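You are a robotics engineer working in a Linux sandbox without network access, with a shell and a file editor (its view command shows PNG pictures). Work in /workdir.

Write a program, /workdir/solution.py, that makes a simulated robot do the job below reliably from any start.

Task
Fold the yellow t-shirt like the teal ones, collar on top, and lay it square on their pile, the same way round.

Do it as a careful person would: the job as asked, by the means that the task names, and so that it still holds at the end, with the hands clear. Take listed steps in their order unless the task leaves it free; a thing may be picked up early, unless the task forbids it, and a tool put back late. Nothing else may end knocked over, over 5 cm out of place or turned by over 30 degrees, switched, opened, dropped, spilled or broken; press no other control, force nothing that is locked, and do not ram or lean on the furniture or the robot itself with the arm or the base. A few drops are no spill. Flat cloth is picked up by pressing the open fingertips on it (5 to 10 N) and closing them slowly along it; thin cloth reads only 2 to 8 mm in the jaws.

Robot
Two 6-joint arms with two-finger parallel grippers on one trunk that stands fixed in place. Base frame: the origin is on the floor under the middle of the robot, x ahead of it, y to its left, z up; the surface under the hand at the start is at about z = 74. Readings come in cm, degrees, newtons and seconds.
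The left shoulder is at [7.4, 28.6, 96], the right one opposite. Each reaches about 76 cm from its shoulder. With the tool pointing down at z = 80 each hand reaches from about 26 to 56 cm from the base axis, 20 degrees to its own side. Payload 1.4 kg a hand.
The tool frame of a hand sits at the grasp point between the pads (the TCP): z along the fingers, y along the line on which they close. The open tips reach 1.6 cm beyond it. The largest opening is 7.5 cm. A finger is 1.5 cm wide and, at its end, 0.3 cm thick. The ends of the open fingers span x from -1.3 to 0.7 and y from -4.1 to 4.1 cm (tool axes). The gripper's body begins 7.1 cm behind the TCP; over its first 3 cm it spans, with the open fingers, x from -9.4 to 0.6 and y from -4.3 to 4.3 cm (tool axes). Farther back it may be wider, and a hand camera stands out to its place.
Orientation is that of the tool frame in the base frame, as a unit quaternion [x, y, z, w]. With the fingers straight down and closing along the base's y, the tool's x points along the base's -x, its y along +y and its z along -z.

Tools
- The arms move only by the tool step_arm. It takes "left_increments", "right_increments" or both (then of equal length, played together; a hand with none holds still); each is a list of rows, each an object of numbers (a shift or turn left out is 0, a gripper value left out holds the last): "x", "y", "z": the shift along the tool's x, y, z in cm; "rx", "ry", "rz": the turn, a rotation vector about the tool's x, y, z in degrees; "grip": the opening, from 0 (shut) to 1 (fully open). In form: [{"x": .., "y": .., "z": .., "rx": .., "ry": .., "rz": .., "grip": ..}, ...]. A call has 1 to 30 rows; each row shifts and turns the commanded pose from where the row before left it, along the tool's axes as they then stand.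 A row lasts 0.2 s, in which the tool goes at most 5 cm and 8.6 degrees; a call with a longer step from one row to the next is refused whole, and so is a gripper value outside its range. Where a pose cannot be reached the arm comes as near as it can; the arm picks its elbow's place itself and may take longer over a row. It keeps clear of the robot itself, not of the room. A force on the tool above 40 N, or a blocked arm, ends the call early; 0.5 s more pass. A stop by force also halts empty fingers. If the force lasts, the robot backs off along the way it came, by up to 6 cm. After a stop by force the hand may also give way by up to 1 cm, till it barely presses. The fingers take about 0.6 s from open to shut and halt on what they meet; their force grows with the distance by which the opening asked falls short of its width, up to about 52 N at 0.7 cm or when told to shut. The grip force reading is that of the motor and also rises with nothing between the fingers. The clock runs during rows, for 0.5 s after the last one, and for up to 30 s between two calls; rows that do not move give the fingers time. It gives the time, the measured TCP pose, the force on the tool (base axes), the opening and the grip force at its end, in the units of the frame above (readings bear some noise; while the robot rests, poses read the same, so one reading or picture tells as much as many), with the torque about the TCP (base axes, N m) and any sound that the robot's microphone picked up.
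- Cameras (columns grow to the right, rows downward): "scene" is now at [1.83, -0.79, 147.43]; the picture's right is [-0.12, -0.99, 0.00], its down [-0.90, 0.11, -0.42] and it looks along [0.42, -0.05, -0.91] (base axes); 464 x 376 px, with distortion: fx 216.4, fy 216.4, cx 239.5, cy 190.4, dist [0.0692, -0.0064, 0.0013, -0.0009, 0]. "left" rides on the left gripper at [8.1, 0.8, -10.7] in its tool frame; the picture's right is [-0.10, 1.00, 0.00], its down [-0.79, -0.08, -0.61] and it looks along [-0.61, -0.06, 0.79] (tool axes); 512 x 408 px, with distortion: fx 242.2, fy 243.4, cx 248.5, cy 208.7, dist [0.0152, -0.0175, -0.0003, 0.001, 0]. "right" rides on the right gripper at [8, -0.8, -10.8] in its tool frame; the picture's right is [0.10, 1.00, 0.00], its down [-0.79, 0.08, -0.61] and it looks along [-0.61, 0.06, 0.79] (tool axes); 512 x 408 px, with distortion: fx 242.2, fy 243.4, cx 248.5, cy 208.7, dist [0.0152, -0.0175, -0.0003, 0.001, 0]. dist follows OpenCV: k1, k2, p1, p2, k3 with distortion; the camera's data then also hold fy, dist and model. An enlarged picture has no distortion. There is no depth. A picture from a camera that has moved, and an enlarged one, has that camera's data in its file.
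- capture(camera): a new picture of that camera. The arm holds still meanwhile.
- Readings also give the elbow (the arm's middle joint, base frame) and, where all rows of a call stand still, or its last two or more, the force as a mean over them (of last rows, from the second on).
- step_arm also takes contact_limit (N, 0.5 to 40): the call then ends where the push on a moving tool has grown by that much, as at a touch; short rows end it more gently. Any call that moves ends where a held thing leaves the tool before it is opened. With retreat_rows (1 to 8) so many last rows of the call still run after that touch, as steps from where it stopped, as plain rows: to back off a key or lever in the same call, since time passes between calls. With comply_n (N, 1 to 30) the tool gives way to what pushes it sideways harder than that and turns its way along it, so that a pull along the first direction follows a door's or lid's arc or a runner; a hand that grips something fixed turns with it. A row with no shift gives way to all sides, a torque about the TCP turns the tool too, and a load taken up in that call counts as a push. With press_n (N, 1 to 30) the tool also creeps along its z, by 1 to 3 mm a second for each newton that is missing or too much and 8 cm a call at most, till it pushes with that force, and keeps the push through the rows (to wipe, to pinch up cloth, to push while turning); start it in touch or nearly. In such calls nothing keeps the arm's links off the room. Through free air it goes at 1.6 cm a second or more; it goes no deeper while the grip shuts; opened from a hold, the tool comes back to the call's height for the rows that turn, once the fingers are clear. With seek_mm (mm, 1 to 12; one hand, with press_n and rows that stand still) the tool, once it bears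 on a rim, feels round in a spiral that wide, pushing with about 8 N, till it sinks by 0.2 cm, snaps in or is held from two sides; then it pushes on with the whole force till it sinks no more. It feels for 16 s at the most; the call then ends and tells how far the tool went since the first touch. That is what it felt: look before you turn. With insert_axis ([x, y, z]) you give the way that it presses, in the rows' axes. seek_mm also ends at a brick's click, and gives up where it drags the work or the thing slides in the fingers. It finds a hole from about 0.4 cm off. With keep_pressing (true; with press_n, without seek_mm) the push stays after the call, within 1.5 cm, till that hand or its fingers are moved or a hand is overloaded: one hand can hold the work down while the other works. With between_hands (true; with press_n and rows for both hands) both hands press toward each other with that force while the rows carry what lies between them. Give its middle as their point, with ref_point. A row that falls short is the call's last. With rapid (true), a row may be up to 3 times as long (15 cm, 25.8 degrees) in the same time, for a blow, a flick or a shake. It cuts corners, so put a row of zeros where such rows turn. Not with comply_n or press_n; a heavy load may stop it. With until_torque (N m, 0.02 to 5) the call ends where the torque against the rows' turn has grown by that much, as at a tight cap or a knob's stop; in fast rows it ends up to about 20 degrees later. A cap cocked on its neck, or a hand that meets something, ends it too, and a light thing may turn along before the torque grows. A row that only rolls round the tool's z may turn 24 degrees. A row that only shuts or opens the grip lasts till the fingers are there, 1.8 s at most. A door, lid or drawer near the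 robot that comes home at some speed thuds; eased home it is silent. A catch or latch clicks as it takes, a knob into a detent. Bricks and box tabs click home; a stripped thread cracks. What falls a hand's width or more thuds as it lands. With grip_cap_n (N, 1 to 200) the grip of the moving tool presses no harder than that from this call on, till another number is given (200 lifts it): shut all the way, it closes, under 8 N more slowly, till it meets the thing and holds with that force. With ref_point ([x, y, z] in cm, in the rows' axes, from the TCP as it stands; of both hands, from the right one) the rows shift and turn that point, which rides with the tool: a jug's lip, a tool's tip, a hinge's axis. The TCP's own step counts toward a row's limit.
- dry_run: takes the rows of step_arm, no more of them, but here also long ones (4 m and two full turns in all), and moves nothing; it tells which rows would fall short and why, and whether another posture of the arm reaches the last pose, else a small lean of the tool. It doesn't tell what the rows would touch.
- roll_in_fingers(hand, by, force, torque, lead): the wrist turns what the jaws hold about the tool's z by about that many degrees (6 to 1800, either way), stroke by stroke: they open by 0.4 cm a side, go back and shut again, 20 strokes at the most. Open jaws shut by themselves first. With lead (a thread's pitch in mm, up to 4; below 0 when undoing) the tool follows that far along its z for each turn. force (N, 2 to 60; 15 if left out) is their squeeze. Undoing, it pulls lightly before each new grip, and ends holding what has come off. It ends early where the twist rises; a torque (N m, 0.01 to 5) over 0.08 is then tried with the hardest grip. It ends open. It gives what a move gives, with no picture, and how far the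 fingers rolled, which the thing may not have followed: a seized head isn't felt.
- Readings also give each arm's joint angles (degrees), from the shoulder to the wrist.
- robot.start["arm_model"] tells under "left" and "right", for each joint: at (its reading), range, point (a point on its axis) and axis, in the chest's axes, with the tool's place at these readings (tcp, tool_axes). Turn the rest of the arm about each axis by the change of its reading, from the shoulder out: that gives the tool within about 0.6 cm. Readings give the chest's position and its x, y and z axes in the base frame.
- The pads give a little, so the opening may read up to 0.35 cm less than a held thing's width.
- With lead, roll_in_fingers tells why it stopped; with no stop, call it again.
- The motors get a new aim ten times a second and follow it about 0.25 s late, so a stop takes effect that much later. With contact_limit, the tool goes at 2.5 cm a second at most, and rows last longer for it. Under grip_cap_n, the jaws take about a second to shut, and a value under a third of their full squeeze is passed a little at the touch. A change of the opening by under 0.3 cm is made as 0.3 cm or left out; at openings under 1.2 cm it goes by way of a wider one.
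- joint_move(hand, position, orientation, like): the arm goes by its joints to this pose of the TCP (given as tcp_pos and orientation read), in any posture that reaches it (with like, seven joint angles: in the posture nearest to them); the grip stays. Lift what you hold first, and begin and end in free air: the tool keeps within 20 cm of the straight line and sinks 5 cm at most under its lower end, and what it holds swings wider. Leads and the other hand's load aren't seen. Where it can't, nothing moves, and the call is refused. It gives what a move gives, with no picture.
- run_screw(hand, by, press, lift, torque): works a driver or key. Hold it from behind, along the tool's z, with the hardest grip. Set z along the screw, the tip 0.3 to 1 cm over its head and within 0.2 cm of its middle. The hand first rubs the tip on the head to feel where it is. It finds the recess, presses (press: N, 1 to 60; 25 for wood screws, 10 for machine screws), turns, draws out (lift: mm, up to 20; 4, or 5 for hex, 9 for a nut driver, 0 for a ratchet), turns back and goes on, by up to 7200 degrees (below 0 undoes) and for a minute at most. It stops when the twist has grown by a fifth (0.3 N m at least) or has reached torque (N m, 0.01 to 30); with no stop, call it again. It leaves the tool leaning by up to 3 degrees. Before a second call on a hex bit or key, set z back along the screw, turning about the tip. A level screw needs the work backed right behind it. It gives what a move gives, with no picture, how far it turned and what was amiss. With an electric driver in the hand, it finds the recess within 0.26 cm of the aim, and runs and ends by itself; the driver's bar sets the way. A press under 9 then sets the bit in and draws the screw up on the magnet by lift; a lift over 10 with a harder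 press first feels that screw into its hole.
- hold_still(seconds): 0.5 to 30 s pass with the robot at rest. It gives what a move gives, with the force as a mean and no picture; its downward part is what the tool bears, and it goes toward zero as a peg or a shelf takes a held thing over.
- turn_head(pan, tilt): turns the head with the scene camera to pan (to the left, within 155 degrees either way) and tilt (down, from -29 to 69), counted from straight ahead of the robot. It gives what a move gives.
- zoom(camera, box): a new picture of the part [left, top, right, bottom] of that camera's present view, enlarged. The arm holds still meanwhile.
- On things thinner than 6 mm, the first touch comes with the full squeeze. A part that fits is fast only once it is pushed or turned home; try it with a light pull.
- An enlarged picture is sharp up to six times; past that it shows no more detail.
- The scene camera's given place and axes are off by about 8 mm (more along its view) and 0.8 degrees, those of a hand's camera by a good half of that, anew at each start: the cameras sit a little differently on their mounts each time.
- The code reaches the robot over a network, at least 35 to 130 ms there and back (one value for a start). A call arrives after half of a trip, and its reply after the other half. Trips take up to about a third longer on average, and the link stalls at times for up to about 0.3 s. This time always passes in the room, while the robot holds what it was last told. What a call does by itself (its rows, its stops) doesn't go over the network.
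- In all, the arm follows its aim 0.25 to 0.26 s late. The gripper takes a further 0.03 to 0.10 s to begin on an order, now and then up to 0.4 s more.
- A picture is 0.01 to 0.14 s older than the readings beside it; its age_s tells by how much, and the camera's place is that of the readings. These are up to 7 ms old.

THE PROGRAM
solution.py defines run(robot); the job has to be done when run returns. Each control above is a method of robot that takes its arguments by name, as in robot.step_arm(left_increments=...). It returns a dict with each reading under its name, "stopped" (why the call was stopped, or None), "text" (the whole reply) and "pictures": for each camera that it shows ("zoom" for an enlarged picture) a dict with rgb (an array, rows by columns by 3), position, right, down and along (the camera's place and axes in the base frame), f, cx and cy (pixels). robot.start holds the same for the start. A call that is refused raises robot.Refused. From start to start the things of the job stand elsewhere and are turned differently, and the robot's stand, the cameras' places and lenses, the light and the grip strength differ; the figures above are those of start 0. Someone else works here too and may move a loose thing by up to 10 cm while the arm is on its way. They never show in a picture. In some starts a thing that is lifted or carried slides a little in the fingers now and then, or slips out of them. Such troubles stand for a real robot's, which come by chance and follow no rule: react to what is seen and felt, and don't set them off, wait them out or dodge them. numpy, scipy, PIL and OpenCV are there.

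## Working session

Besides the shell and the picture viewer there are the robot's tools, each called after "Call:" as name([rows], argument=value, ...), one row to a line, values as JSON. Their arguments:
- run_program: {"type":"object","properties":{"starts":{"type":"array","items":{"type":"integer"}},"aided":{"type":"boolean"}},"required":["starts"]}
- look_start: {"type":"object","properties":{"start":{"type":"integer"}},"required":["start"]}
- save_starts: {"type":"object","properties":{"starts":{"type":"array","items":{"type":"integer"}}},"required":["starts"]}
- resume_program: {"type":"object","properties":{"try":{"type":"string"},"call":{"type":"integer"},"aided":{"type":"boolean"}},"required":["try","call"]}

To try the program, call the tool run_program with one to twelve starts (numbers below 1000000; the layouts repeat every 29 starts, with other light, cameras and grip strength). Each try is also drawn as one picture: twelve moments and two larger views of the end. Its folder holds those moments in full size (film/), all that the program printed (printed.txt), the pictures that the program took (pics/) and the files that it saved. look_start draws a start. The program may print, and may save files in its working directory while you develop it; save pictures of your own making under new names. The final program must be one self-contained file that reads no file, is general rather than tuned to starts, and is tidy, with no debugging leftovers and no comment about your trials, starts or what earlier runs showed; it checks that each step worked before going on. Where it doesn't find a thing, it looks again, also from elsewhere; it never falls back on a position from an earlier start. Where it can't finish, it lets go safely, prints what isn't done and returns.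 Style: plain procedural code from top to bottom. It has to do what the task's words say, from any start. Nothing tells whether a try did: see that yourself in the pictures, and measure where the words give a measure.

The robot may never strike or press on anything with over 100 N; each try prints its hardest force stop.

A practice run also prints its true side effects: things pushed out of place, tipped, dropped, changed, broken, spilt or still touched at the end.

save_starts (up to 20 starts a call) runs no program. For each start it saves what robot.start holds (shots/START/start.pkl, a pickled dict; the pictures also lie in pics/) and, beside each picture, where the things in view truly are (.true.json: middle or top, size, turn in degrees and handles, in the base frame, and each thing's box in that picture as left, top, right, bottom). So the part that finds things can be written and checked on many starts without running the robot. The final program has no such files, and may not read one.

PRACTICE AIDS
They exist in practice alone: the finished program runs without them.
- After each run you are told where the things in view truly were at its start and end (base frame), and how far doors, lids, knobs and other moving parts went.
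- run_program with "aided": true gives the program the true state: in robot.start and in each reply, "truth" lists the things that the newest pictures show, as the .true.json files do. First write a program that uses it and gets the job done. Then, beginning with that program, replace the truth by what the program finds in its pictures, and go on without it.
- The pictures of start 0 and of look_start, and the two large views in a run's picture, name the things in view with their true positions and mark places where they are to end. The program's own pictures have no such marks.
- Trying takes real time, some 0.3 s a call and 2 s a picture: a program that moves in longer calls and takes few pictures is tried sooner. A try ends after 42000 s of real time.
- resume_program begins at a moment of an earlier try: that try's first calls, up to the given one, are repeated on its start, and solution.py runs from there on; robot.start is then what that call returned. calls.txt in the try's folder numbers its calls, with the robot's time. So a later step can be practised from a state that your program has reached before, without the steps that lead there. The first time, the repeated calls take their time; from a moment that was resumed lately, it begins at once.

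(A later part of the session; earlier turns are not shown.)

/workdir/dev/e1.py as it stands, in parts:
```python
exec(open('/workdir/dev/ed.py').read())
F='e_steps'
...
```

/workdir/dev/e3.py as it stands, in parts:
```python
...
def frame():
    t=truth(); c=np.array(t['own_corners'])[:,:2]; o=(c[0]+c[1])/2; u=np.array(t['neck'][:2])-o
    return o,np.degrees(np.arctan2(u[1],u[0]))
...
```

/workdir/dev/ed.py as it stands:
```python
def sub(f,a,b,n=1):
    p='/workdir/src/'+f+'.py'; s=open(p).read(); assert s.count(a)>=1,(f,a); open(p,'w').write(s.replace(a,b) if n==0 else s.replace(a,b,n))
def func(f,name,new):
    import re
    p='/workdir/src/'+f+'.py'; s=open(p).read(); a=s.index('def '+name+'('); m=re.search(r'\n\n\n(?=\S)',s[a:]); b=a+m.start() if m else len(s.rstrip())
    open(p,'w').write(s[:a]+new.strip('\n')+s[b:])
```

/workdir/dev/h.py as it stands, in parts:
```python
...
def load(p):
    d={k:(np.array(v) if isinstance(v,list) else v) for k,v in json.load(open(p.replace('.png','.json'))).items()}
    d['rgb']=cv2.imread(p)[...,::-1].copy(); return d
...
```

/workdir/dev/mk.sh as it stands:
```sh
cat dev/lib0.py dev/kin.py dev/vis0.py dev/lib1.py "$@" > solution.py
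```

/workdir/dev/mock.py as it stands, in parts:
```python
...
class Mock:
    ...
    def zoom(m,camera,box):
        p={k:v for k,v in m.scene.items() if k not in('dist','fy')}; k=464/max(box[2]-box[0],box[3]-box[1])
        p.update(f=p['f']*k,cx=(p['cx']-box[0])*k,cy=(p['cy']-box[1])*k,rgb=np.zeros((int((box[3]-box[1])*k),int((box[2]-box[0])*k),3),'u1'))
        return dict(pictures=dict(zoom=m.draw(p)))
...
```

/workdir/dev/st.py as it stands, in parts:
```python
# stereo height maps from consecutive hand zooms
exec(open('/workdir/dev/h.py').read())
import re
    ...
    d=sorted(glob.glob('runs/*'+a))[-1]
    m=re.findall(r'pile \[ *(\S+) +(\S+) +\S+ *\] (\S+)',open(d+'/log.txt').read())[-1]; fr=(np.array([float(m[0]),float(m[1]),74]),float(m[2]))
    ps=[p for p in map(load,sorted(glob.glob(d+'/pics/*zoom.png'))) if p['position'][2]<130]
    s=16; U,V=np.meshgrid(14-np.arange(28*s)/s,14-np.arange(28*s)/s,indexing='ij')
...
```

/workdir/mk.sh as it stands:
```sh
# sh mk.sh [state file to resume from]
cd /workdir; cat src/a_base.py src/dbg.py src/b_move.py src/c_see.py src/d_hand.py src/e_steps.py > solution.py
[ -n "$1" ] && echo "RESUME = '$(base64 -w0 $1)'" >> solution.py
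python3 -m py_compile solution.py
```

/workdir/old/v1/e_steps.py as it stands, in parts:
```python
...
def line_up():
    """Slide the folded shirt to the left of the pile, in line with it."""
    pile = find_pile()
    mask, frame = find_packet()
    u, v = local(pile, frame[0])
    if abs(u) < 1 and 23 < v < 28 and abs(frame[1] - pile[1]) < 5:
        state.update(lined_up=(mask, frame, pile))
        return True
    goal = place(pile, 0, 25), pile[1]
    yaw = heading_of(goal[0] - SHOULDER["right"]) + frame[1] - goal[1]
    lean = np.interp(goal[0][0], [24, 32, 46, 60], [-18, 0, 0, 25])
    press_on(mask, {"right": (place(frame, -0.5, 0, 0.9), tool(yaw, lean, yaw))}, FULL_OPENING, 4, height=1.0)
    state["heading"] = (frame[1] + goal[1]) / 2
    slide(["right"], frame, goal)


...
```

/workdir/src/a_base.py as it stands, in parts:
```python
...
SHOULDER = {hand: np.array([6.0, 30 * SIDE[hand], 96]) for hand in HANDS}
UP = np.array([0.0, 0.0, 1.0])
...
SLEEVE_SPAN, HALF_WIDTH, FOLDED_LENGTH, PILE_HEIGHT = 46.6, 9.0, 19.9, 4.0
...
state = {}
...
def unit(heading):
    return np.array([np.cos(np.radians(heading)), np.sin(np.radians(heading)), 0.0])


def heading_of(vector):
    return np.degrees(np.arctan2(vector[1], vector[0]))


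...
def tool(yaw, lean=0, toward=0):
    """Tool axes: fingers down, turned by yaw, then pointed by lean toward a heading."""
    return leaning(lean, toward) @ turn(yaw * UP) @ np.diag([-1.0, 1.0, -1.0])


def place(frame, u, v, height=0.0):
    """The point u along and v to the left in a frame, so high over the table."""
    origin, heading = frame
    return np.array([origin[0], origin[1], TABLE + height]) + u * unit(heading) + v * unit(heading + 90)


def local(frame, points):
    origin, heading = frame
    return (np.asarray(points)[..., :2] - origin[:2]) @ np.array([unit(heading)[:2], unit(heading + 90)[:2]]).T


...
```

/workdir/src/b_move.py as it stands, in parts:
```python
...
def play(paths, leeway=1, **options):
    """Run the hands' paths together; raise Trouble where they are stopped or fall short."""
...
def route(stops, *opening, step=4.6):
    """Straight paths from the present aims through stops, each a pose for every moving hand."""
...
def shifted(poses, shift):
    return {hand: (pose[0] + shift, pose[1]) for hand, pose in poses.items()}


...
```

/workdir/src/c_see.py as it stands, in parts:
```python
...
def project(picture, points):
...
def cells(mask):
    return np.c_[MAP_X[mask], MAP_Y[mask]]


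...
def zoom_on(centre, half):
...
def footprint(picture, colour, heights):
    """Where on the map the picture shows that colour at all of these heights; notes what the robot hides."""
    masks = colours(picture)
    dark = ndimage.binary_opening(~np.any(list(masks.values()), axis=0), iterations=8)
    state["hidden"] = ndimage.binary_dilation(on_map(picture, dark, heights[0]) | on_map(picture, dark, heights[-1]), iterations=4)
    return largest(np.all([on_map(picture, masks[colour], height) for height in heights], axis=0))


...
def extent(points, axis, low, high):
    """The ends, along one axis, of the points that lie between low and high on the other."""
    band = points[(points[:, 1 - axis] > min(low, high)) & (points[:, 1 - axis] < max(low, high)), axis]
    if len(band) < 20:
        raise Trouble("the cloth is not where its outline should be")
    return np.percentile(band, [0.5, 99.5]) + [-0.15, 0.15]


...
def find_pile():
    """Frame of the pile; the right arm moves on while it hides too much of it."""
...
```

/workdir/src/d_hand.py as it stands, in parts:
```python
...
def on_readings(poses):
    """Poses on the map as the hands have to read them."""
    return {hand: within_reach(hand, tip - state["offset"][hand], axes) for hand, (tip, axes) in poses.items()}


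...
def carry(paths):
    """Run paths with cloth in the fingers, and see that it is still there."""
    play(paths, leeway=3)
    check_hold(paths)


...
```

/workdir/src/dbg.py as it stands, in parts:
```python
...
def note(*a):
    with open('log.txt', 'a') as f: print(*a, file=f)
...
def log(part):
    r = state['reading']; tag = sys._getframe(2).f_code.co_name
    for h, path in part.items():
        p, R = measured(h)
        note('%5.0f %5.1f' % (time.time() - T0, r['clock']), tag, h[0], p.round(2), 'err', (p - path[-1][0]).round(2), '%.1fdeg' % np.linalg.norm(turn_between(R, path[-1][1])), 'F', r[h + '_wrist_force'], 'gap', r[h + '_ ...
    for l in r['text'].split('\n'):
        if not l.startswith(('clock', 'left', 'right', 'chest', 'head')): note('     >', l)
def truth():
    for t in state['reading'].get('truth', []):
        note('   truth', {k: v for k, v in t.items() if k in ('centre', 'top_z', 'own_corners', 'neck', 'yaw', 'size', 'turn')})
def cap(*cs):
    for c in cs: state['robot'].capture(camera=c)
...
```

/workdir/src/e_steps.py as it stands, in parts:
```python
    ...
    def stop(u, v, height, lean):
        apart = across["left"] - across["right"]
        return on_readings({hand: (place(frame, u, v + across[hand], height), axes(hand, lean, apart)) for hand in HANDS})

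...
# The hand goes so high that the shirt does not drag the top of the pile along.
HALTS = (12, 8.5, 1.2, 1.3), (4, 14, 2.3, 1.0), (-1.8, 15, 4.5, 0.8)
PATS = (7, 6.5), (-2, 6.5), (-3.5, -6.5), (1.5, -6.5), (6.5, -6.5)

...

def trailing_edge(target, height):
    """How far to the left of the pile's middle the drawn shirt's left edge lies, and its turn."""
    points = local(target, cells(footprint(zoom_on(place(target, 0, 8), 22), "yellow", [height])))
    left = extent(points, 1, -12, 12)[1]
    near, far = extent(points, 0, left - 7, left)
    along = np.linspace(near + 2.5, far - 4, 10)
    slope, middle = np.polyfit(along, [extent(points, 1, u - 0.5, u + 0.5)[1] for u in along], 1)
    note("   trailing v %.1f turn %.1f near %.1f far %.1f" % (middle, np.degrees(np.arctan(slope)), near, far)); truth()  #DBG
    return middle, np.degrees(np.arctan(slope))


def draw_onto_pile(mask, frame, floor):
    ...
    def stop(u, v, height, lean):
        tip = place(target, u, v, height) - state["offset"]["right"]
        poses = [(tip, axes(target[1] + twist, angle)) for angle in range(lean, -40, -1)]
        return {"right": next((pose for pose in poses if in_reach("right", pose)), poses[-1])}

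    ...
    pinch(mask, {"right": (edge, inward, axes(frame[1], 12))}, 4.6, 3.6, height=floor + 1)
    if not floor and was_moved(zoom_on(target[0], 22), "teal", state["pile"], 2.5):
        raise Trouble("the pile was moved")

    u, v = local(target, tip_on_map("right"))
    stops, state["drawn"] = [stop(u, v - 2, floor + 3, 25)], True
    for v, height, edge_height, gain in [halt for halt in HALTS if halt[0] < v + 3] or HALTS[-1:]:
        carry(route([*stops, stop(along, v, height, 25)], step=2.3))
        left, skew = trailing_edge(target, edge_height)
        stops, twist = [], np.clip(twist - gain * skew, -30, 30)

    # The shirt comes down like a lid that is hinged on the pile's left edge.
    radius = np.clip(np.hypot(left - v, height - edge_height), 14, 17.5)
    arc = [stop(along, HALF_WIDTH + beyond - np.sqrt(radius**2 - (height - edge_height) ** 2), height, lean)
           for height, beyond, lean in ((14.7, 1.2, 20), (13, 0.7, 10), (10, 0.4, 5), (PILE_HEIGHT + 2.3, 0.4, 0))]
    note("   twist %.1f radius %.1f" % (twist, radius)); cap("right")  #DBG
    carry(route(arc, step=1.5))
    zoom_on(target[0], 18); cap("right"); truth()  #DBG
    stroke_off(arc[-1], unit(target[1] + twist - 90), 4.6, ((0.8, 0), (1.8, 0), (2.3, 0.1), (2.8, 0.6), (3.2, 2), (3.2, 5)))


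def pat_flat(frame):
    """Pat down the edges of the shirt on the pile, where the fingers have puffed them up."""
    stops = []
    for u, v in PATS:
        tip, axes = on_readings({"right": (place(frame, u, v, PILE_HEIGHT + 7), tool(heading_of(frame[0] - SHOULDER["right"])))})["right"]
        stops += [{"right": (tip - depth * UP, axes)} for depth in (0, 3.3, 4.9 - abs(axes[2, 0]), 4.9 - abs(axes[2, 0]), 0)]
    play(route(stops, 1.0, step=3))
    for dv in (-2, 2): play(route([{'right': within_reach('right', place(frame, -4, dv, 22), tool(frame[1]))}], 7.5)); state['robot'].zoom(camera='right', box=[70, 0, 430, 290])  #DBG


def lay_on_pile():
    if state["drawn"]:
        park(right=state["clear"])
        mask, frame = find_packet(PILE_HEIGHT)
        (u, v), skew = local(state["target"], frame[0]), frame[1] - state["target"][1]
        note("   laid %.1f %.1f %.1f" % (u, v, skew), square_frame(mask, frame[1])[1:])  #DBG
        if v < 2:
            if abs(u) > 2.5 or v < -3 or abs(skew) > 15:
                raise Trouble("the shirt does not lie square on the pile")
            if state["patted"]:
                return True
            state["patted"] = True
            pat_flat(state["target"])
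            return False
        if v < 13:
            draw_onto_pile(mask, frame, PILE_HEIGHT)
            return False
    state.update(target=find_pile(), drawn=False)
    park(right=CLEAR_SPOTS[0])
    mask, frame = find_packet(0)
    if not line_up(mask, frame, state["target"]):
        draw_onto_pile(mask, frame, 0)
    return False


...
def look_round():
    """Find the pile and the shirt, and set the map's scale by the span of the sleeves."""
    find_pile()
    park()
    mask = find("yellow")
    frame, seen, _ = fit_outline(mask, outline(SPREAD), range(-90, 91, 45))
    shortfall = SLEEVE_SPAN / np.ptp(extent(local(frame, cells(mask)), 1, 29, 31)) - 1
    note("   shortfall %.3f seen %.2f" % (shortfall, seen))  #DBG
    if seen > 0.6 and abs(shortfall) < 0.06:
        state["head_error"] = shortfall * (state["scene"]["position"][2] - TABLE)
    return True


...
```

View /workdir/pics/a.png

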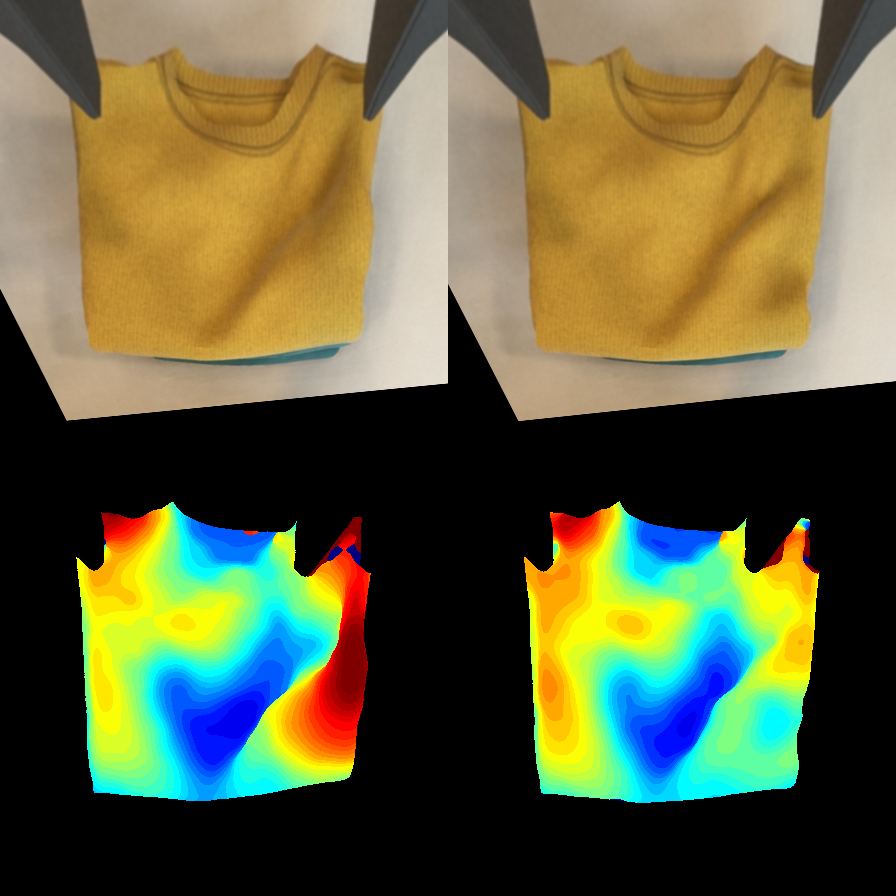

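```bash
cd /workdir && python3 dev/hv.py $(ls runs|grep ^047|grep -v 229); cp pics/a.png pics/b.png; python3 dev/m.py 047_start205:36,-46,-106 047_start206:33.9,-37.9,-111 047_start208:31.3,-44.4,-92 047_start209:44.4,-46.3,-61 047_start214:48.8,-38.5,-93 047_start215:32.2,-47.7,-86 047_start217:28.5,-54.8,-85 047_start218:38.3,-50.9,-98 047_start223:37.6,-55.6,-120 047_start229:26.3,-28.8,-87
```

```text
047_start205 cam [-0.6  0.4 -1.1  0.5 -0.7  0.3] 
   outer u -11.5..7.6 (19.1) v -9.4..9.4 (18.8) | median u -11.1..6.9 (17.9) v -9.3..9.1 (18.4) | turn 1 fill 0.87
047_start206 cam [-0.3  0.   1.7 -0.2  0.1 -0.3] 
   outer u -10.8..9.6 (20.4) v -10.5..9.2 (19.7) | median u -10.5..8.4 (18.9) v -9.6..8.7 (18.3) | turn -6 fill 0.88
047_start208 cam [-0.3 -0.1  0.4  0.8 -0.  -0.2] 
   outer u -9.9..9.7 (19.6) v -10.4..8.3 (18.8) | median u -9.3..9.1 (18.4) v -9.8..7.8 (17.6) | turn -3 fill 0.89
047_start209 cam [-0.9  0.2  1.8  0.1  0.1 -1.2] 
   outer u -8.7..10.0 (18.7) v -9.8..9.1 (18.9) | median u -8.6..9.4 (18.0) v -9.4..8.9 (18.4) | turn 0 fill 0.91
047_start214 cam [-0.2  0.4  1.2  0.4  0.1  0. ] 
   outer u -10.4..8.9 (19.4) v -11.8..8.8 (20.6) | median u -10.1..8.1 (18.1) v -10.2..8.6 (18.8) | turn -3 fill 0.87
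047_start215 cam [-0.3 -0.5  0.8 -1.2  0.4 -0.4] 
   outer u -10.8..8.9 (19.8) v -10.9..8.8 (19.7) | median u -10.4..8.3 (18.8) v -9.8..7.9 (17.7) | turn -5 fill 0.89
047_start217 cam [0.  0.3 0.4 0.1 0.  0.9] 
   outer u -8.6..9.6 (18.1) v -10.4..8.3 (18.8) | median u -5.8..8.6 (14.4) v -9.6..8.1 (17.8) | turn -4 fill 0.73
047_start218 cam [ 0.2  0.1 -0.6  0.3 -0.3 -0.5] 
   outer u -9.7..10.1 (19.8) v -10.1..7.4 (17.6) | median u -9.3..8.4 (17.8) v -9.7..7.3 (17.0) | turn -2 fill 0.88
047_start223 cam [ 0.5  0.1 -0.2 -0.1 -1.1  0.7] 
   outer u -9.7..9.9 (19.6) v -9.4..9.0 (18.4) | median u -9.3..7.7 (17.0) v -9.2..8.6 (17.8) | turn 1 fill 0.79
047_start229 cam [-0.1  0.4 -0.4 -0.2  0.  -0.2] 
   outer u -7.9..9.9 (17.9) v -9.1..9.6 (18.6) | median u -7.7..9.1 (16.8) v -8.6..9.5 (18.1) | turn -3 fill 0.91
```

View /workdir/pics/b.png

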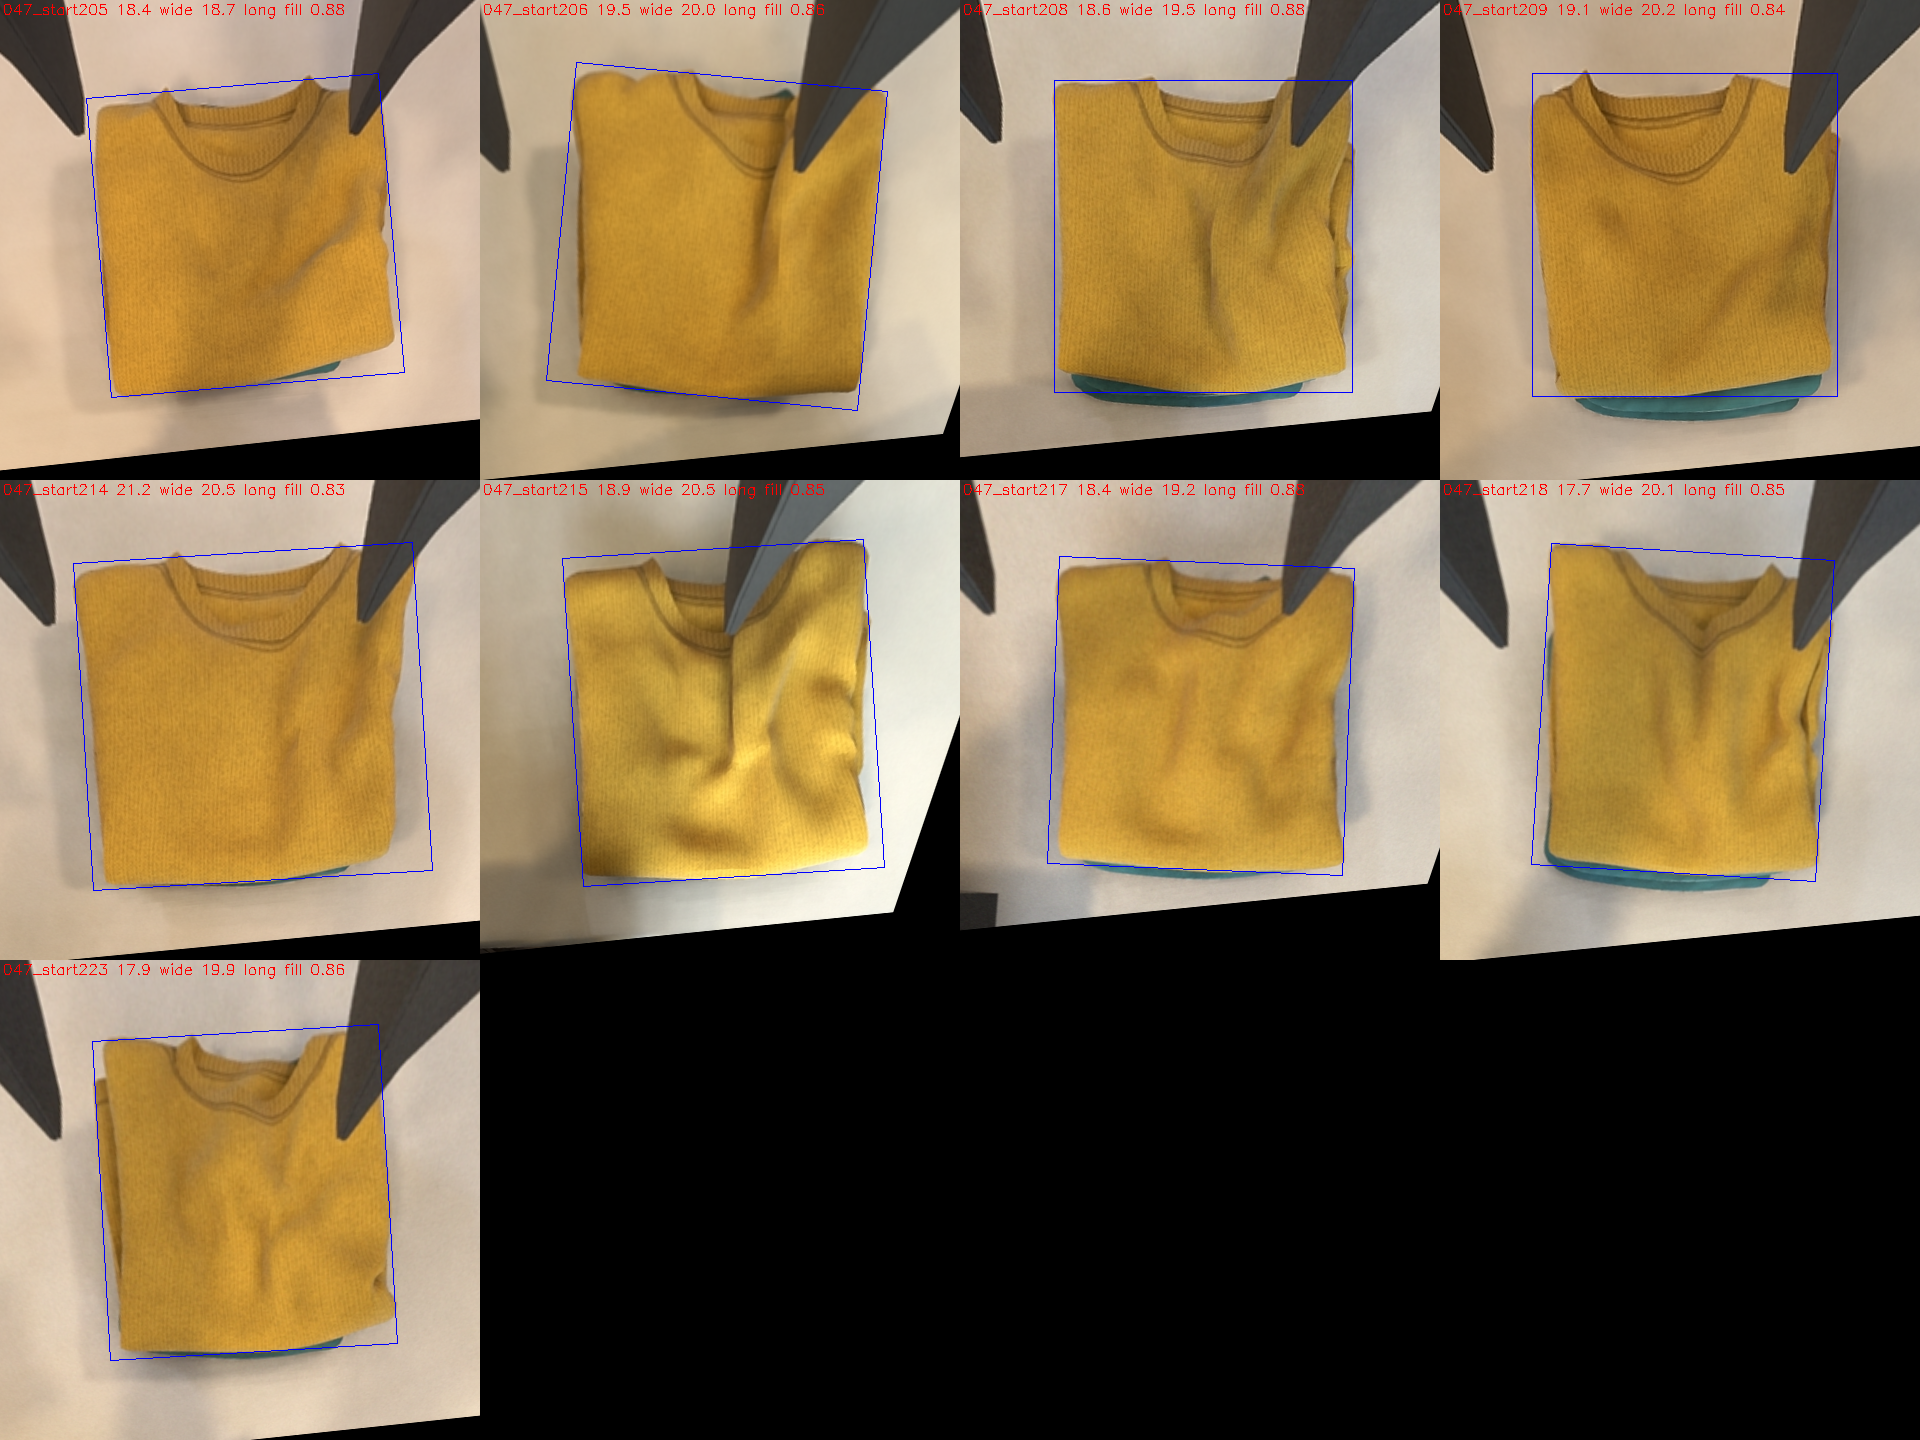

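View /workdir/pics/a.png

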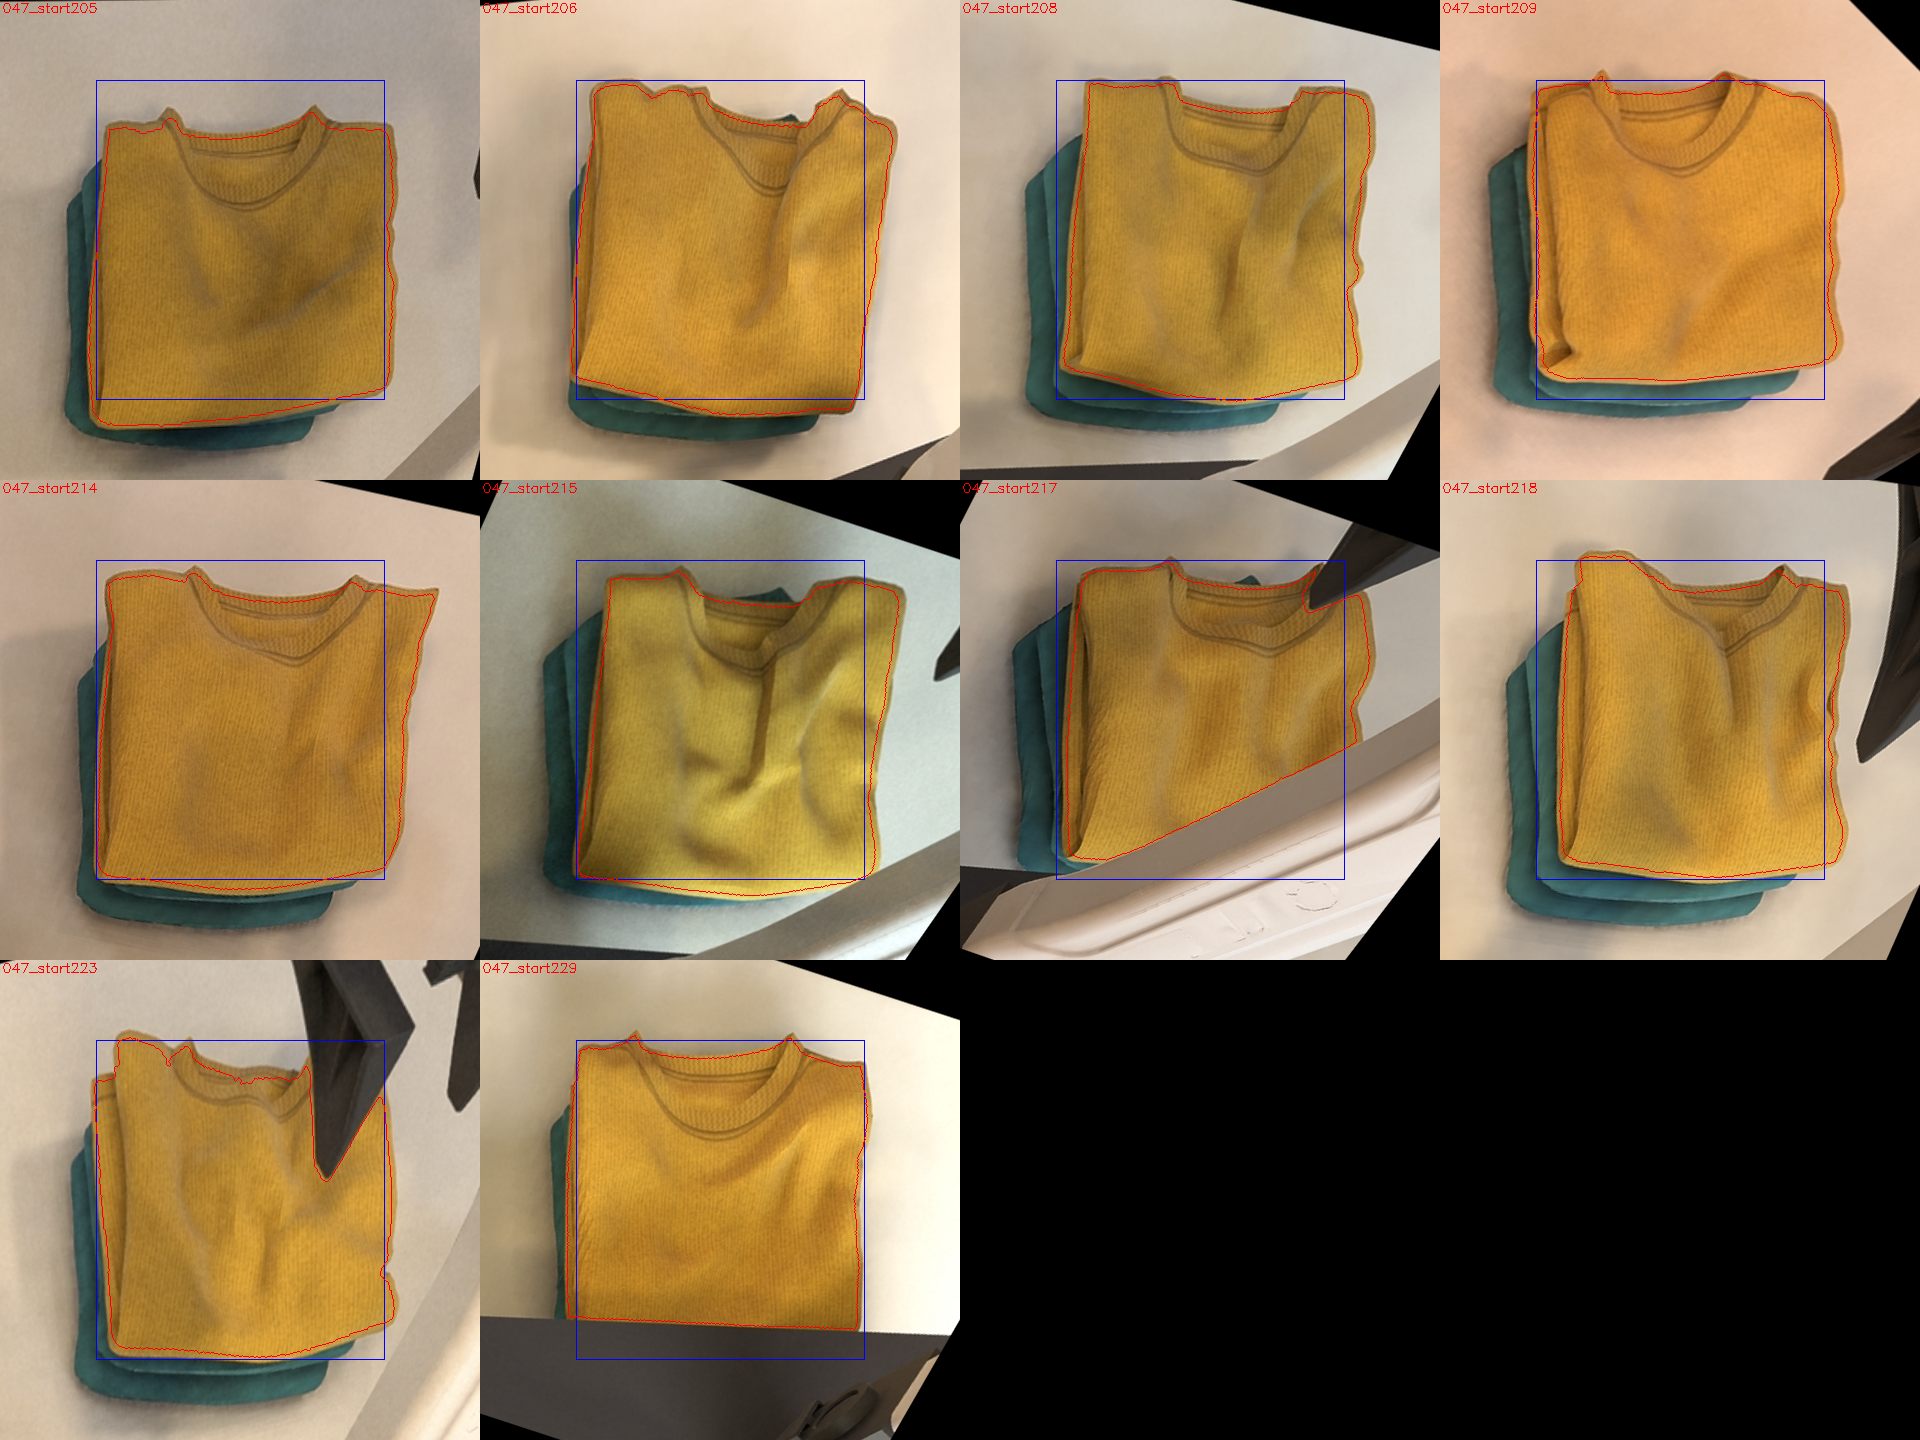

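```bash
cd /workdir && cat > dev/q.py <<'EOF'
# chosen head zooms counted from the end, in the pile's frame: q.py i,j,k run ...
exec(open('/workdir/dev/h.py').read())
import re
rows=[]
for a in sys.argv[2:]:
    d=sorted(glob.glob('runs/*'+a))[-1]; ims=[]
    m=re.findall(r'pile \[ *(\S+) +(\S+) +\S+ *\] (\S+)',open(d+'/log.txt').read())[-1]; fr=(np.array([float(m[0]),float(m[1]),74]),float(m[2]))
    fs=[p for p in sorted(glob.glob(d+'/pics/*zoom.png')) if json.load(open(p[:-3]+'json'))['position'][2]>130]
    for i in map(int,sys.argv[1].split(',')):
        p=fs[i]; pic=load(p); s=11; c=local(fr,cells(footprint(pic,'yellow',[4.5])).mean(0)); v0=int(c[1]+15); U,V=np.meshgrid(15-np.arange(28*s)/s,v0-np.arange(29*s)/s,indexing='ij')
        P=fr[0]+U[...,None]*unit(fr[1])+V[...,None]*unit(fr[1]+90)+4.5*UP
        uv=project(pic,P).astype('f4'); im=cv2.remap(pic['rgb'],uv[...,0],uv[...,1],cv2.INTER_CUBIC)
        for u in (-10,10): im[(15-u)*s,::4]=(0,0,255)
        for v in (-9,9,27):
            if 0<=v0-v<29: im[::4,(v0-v)*s]=(0,0,255)
        cv2.putText(im,d[5:]+' '+p.split('/')[-1][:3],(2,12),0,.4,(255,0,0)); ims.append(im)
    rows.append(np.hstack(ims))
cv2.imwrite('pics/a.png',np.vstack(rows)[...,::-1])
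EOF
python3 dev/q.py -9,-6,-5,-4,-3,-2 047_start215 047_start208 047_start218 047_start206 047_start205
```

```text
(no output)
```

View /workdir/pics/a.png

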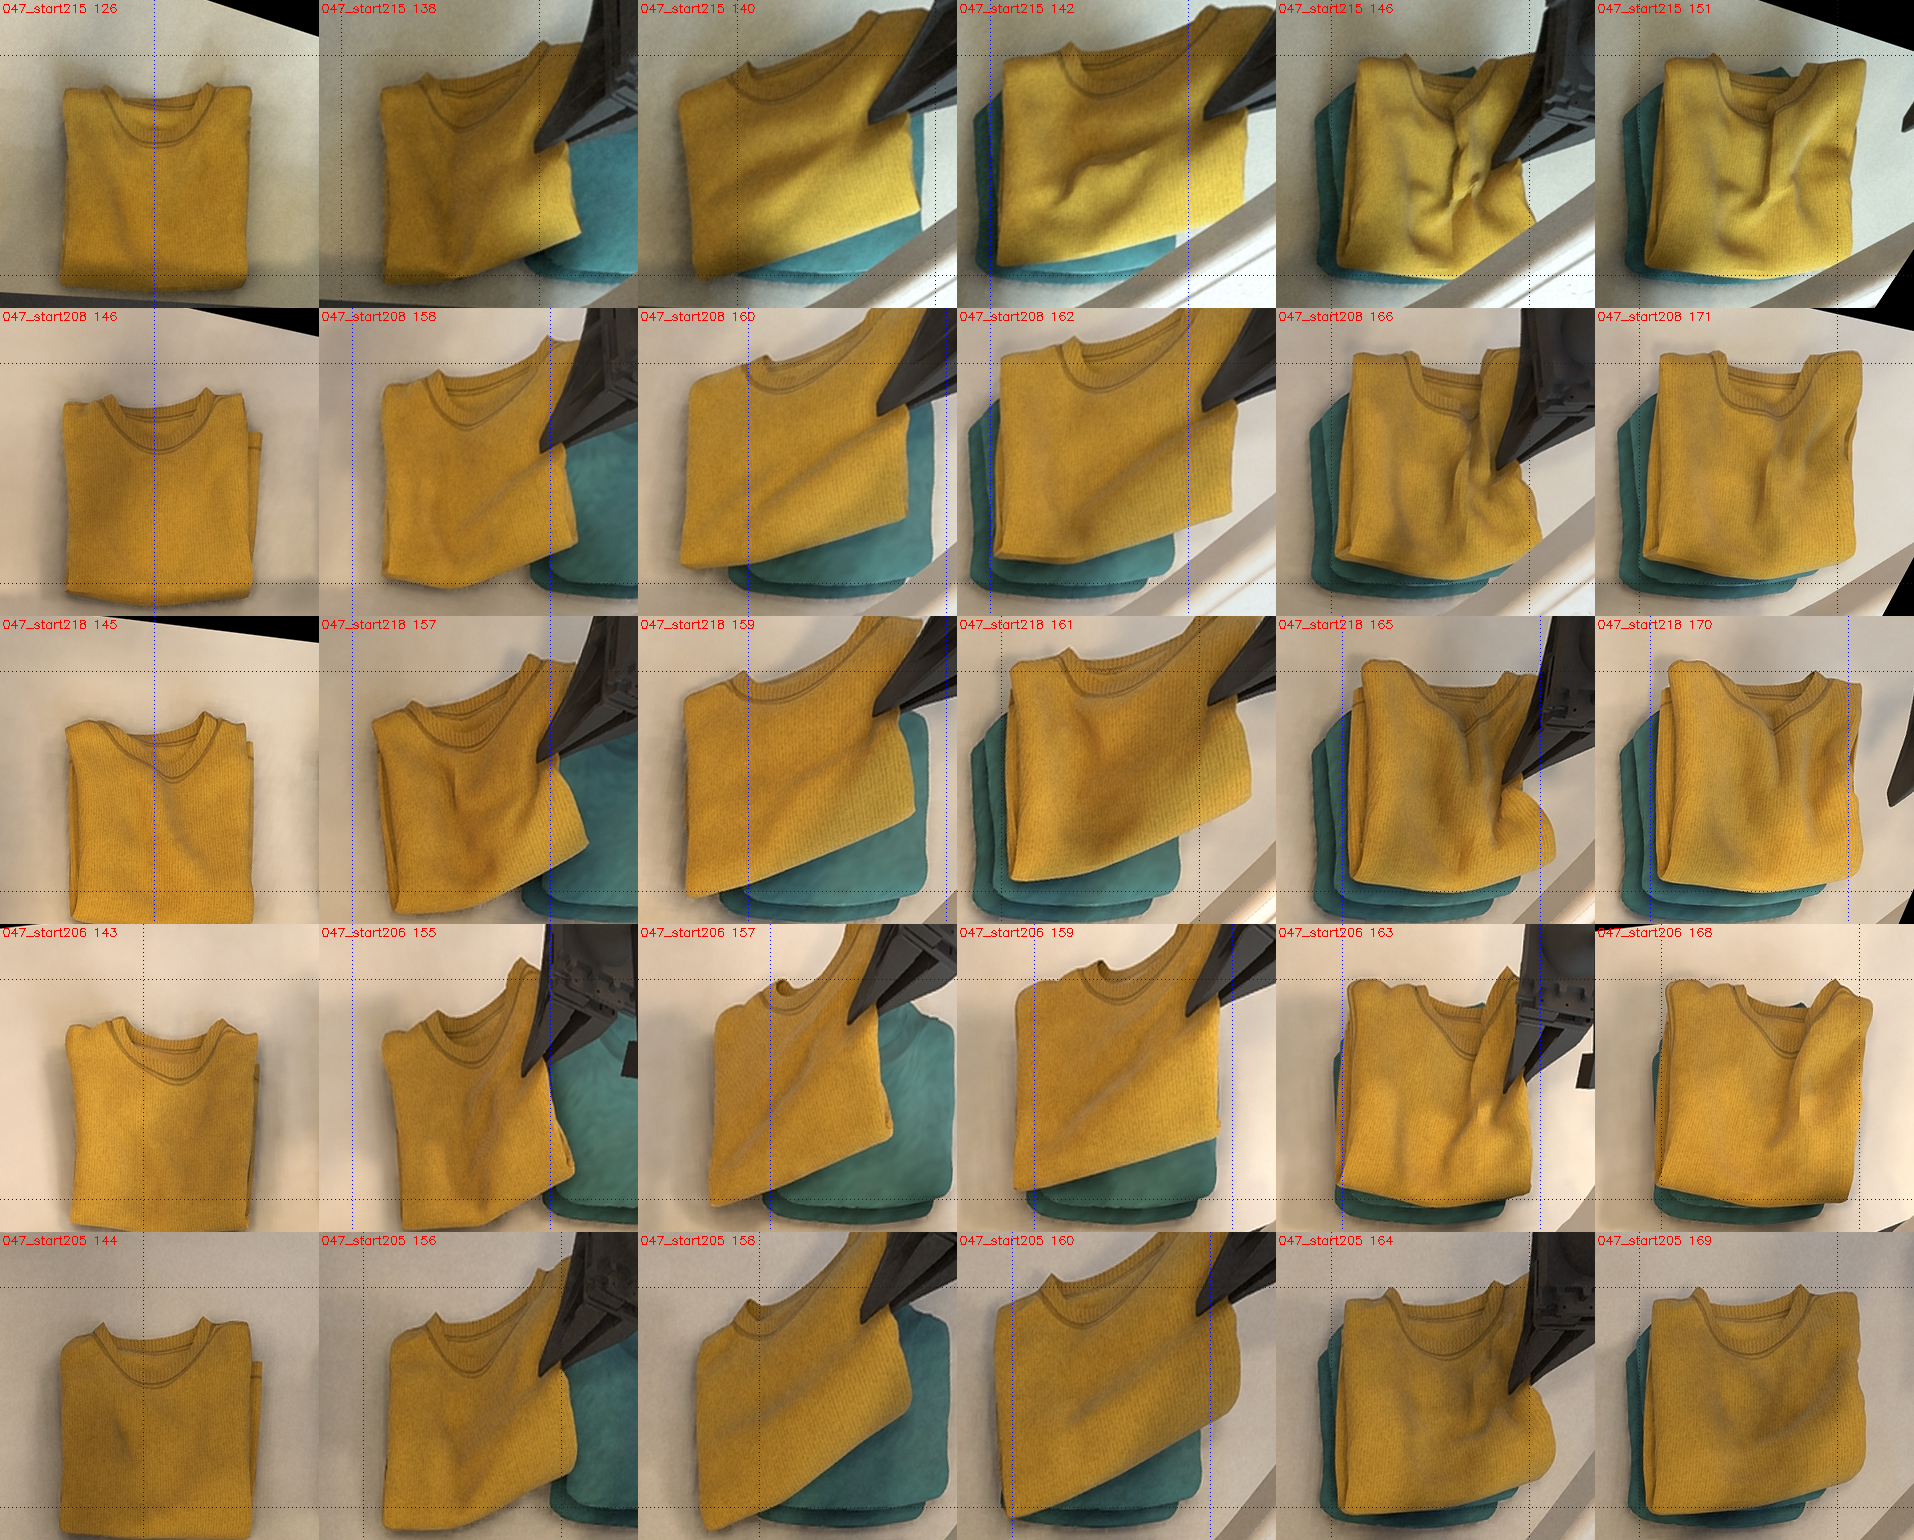

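```bash
cd /workdir && python3 - <<'EOF'
exec(open('dev/ed.py').read())
sub('e_steps','(4, 14, 2.3, 1.0), (-1.8, 15, 4.5, 0.8)','(5, 13.3, 2.0, 1.0), (-0.7, 14.7, 4.0, 0.8)')
sub('e_steps','PATS = (7, 6.5), (-2, 6.5), (-3.5, -6.5), (1.5, -6.5), (6.5, -6.5)','PATS = (7, 6.5), (-2.5, -6.8), (4.5, -6.8)')
func('e_steps','trailing_edge','''
def trailing_edge(target, height):
    """Where the middle of the drawn shirt's left edge lies in the pile's frame, and how it is turned."""
    points = local(target, cells(footprint(zoom_on(place(target, 0, 8), 22), "yellow", [height])))
    left = extent(points, 1, -12, 12)[1]
    near, far = extent(points, 0, left - 7, left)
    along = np.linspace(near + 2.5, far - 4, 10)
    slope, middle = np.polyfit(along, [extent(points, 1, u - 0.5, u + 0.5)[1] for u in along], 1)
    note("   trailing v %.1f turn %.1f near %.1f far %.1f" % (middle, np.degrees(np.arctan(slope)), near, far)); truth()  #DBG
    return far - max(far - near, FOLDED_LENGTH - 1) / 2, middle, np.degrees(np.arctan(slope))
''')
s=open('src/e_steps.py').read()
a=s.index('        left, skew = trailing_edge'); b=s.index('    carry(route(arc')
s=s[:a]+'''        ahead, left, skew = trailing_edge(target, edge_height)
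        stops, twist = [], np.clip(twist - gain * skew, -30, 30)
        along += 0.3 * np.clip(0.9 - ahead - 0.18 * skew, -2, 2)

    # The shirt comes down taut, like a lid that is hinged on the pile's left edge.
    v = np.clip(left - 17, -8.8, -7.6)
    way = (4.3, 14.7, 25), (2.5, 13, 18), (0.5, 10, 10), (0, PILE_HEIGHT + 2.3, 3)
    arc = [stop(along, v + short, height, lean) for short, height, lean in way]
    note("   twist %.1f v %.1f along %.1f" % (twist, v, along)); cap("right")  #DBG
'''+s[b:]
open('src/e_steps.py','w').write(s)
sub('e_steps','''    stops = []
    for u, v in PATS:
        tip, axes = on_readings({"right": (place(frame, u, v, PILE_HEIGHT + 7), tool(heading_of(frame[0] - SHOULDER["right"])))})["right"]
        stops += [{"right": (tip - depth * UP, axes)} for depth in (0, 3.3, 4.9 - abs(axes[2, 0]), 4.9 - abs(axes[2, 0]), 0)]
    play(route(stops, 1.0, step=3))
''','''    stops, yaw = [], heading_of(frame[0] - SHOULDER["right"])
    for u, v in PATS:
        spot = place(frame, u, v, PILE_HEIGHT + 7)
        above = on_readings({"right": (spot, tool(yaw, np.interp(spot[0], [23, 32], [-24, 0]), yaw))})
        stops += [shifted(above, -depth * UP) for depth in (0, 3, 4.6, 4.6, 0)]
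    play(route(stops, 1.5, step=3.2))
''')
sub('e_steps','''    state.update(target=find_pile(), drawn=False)
''','''    pile = find_pile()
    clear_of_stand = np.interp(pile[0][0], [27.5, 30], [0.7, 0])
    state.update(target=(place(pile, clear_of_stand, 0), pile[1]), drawn=False)
''')
EOF
sh mk.sh; python3 dev/mock.py 2>&1 | cut -c1-220
```

```text
0 stage 4 clock 132 cpu 9.6 [-0.3 -2.6] -0.2 
1 stage 4 clock 134 cpu 9.8 [-0.1 -2.5] 0.5 
2 stage 4 clock 132 cpu 9.5 [-0.2 -2.7] 0.1 
3 stage 4 clock 133 cpu 8.6 [-0.2 -2.6] -0.6 
4 stage 4 clock 133 cpu 10.2 [ 0.1 -2.5] -0.8 
5 stage 4 clock 132 cpu 8.8 [ 0.  -2.6] -1.0 
6 stage 4 clock 134 cpu 8.0 [ 0.5 -2.6] 0.9 
7 stage 4 clock 132 cpu 10.5 [ 0.1 -2.6] -0.6 
8 stage 4 clock 136 cpu 10.2 [-0.1 -2.5] -0.5 
9 stage 4 clock 133 cpu 8.7 [-0.1 -2.6] -0.4 
10 stage 4 clock 131 cpu 9.0 [ 0.5 -2.5] 0.2 
11 stage 4 clock 135 cpu 9.3 [-0.2 -2.6] 0.5 
12 stage 4 clock 121 cpu 8.8 [ 0.2 -2.5] -0.6 
13 stage 4 clock 134 cpu 10.0 [ 0.5 -2.6] 1.4 
14 stage 4 clock 133 cpu 9.6 [ 0.3 -2.6] 0.1 
15 stage 4 clock 133 cpu 10.1 [-0.1 -2.6] -0.6 
16 stage 4 clock 138 cpu 9.8 [-0.  -2.6] -1.4 
17 stage 4 clock 132 cpu 10.4 [ 0.1 -2.6] -1.1 
18 stage 4 clock 134 cpu 10.1 [-0.  -2.5] 0.7 
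19 stage 4 clock 123 cpu 9.5 [ 0.2 -2.6] 0.4 
20 stage 4 clock 135 cpu 10.9 [-0.5 -2.7] 0.3 
21 stage 4 clock 132 cpu 10.7 [ 0.3 -2.6] -0.3 
22 stage 4 clock 133 cpu 10.1 [ 0.7 -2.7] -0.9 
23 stage 4 clock 132 cpu 9.9 [ 0.7 -2.6] -1.0 
24 stage 4 clock 133 cpu 9.8 [ 0.1 -2.6] -0.3 
25 stage 4 clock 134 cpu 9.8 [ 0.4 -2.5] 0.2 
26 stage 4 clock 135 cpu 9.6 [ 0.6 -2.6] -1.2 
27 stage 4 clock 125 cpu 9.1 [ 0.7 -2.6] 1.1 
28 stage 4 clock 132 cpu 9.5 [-0.2 -2.6] -1.0 
```

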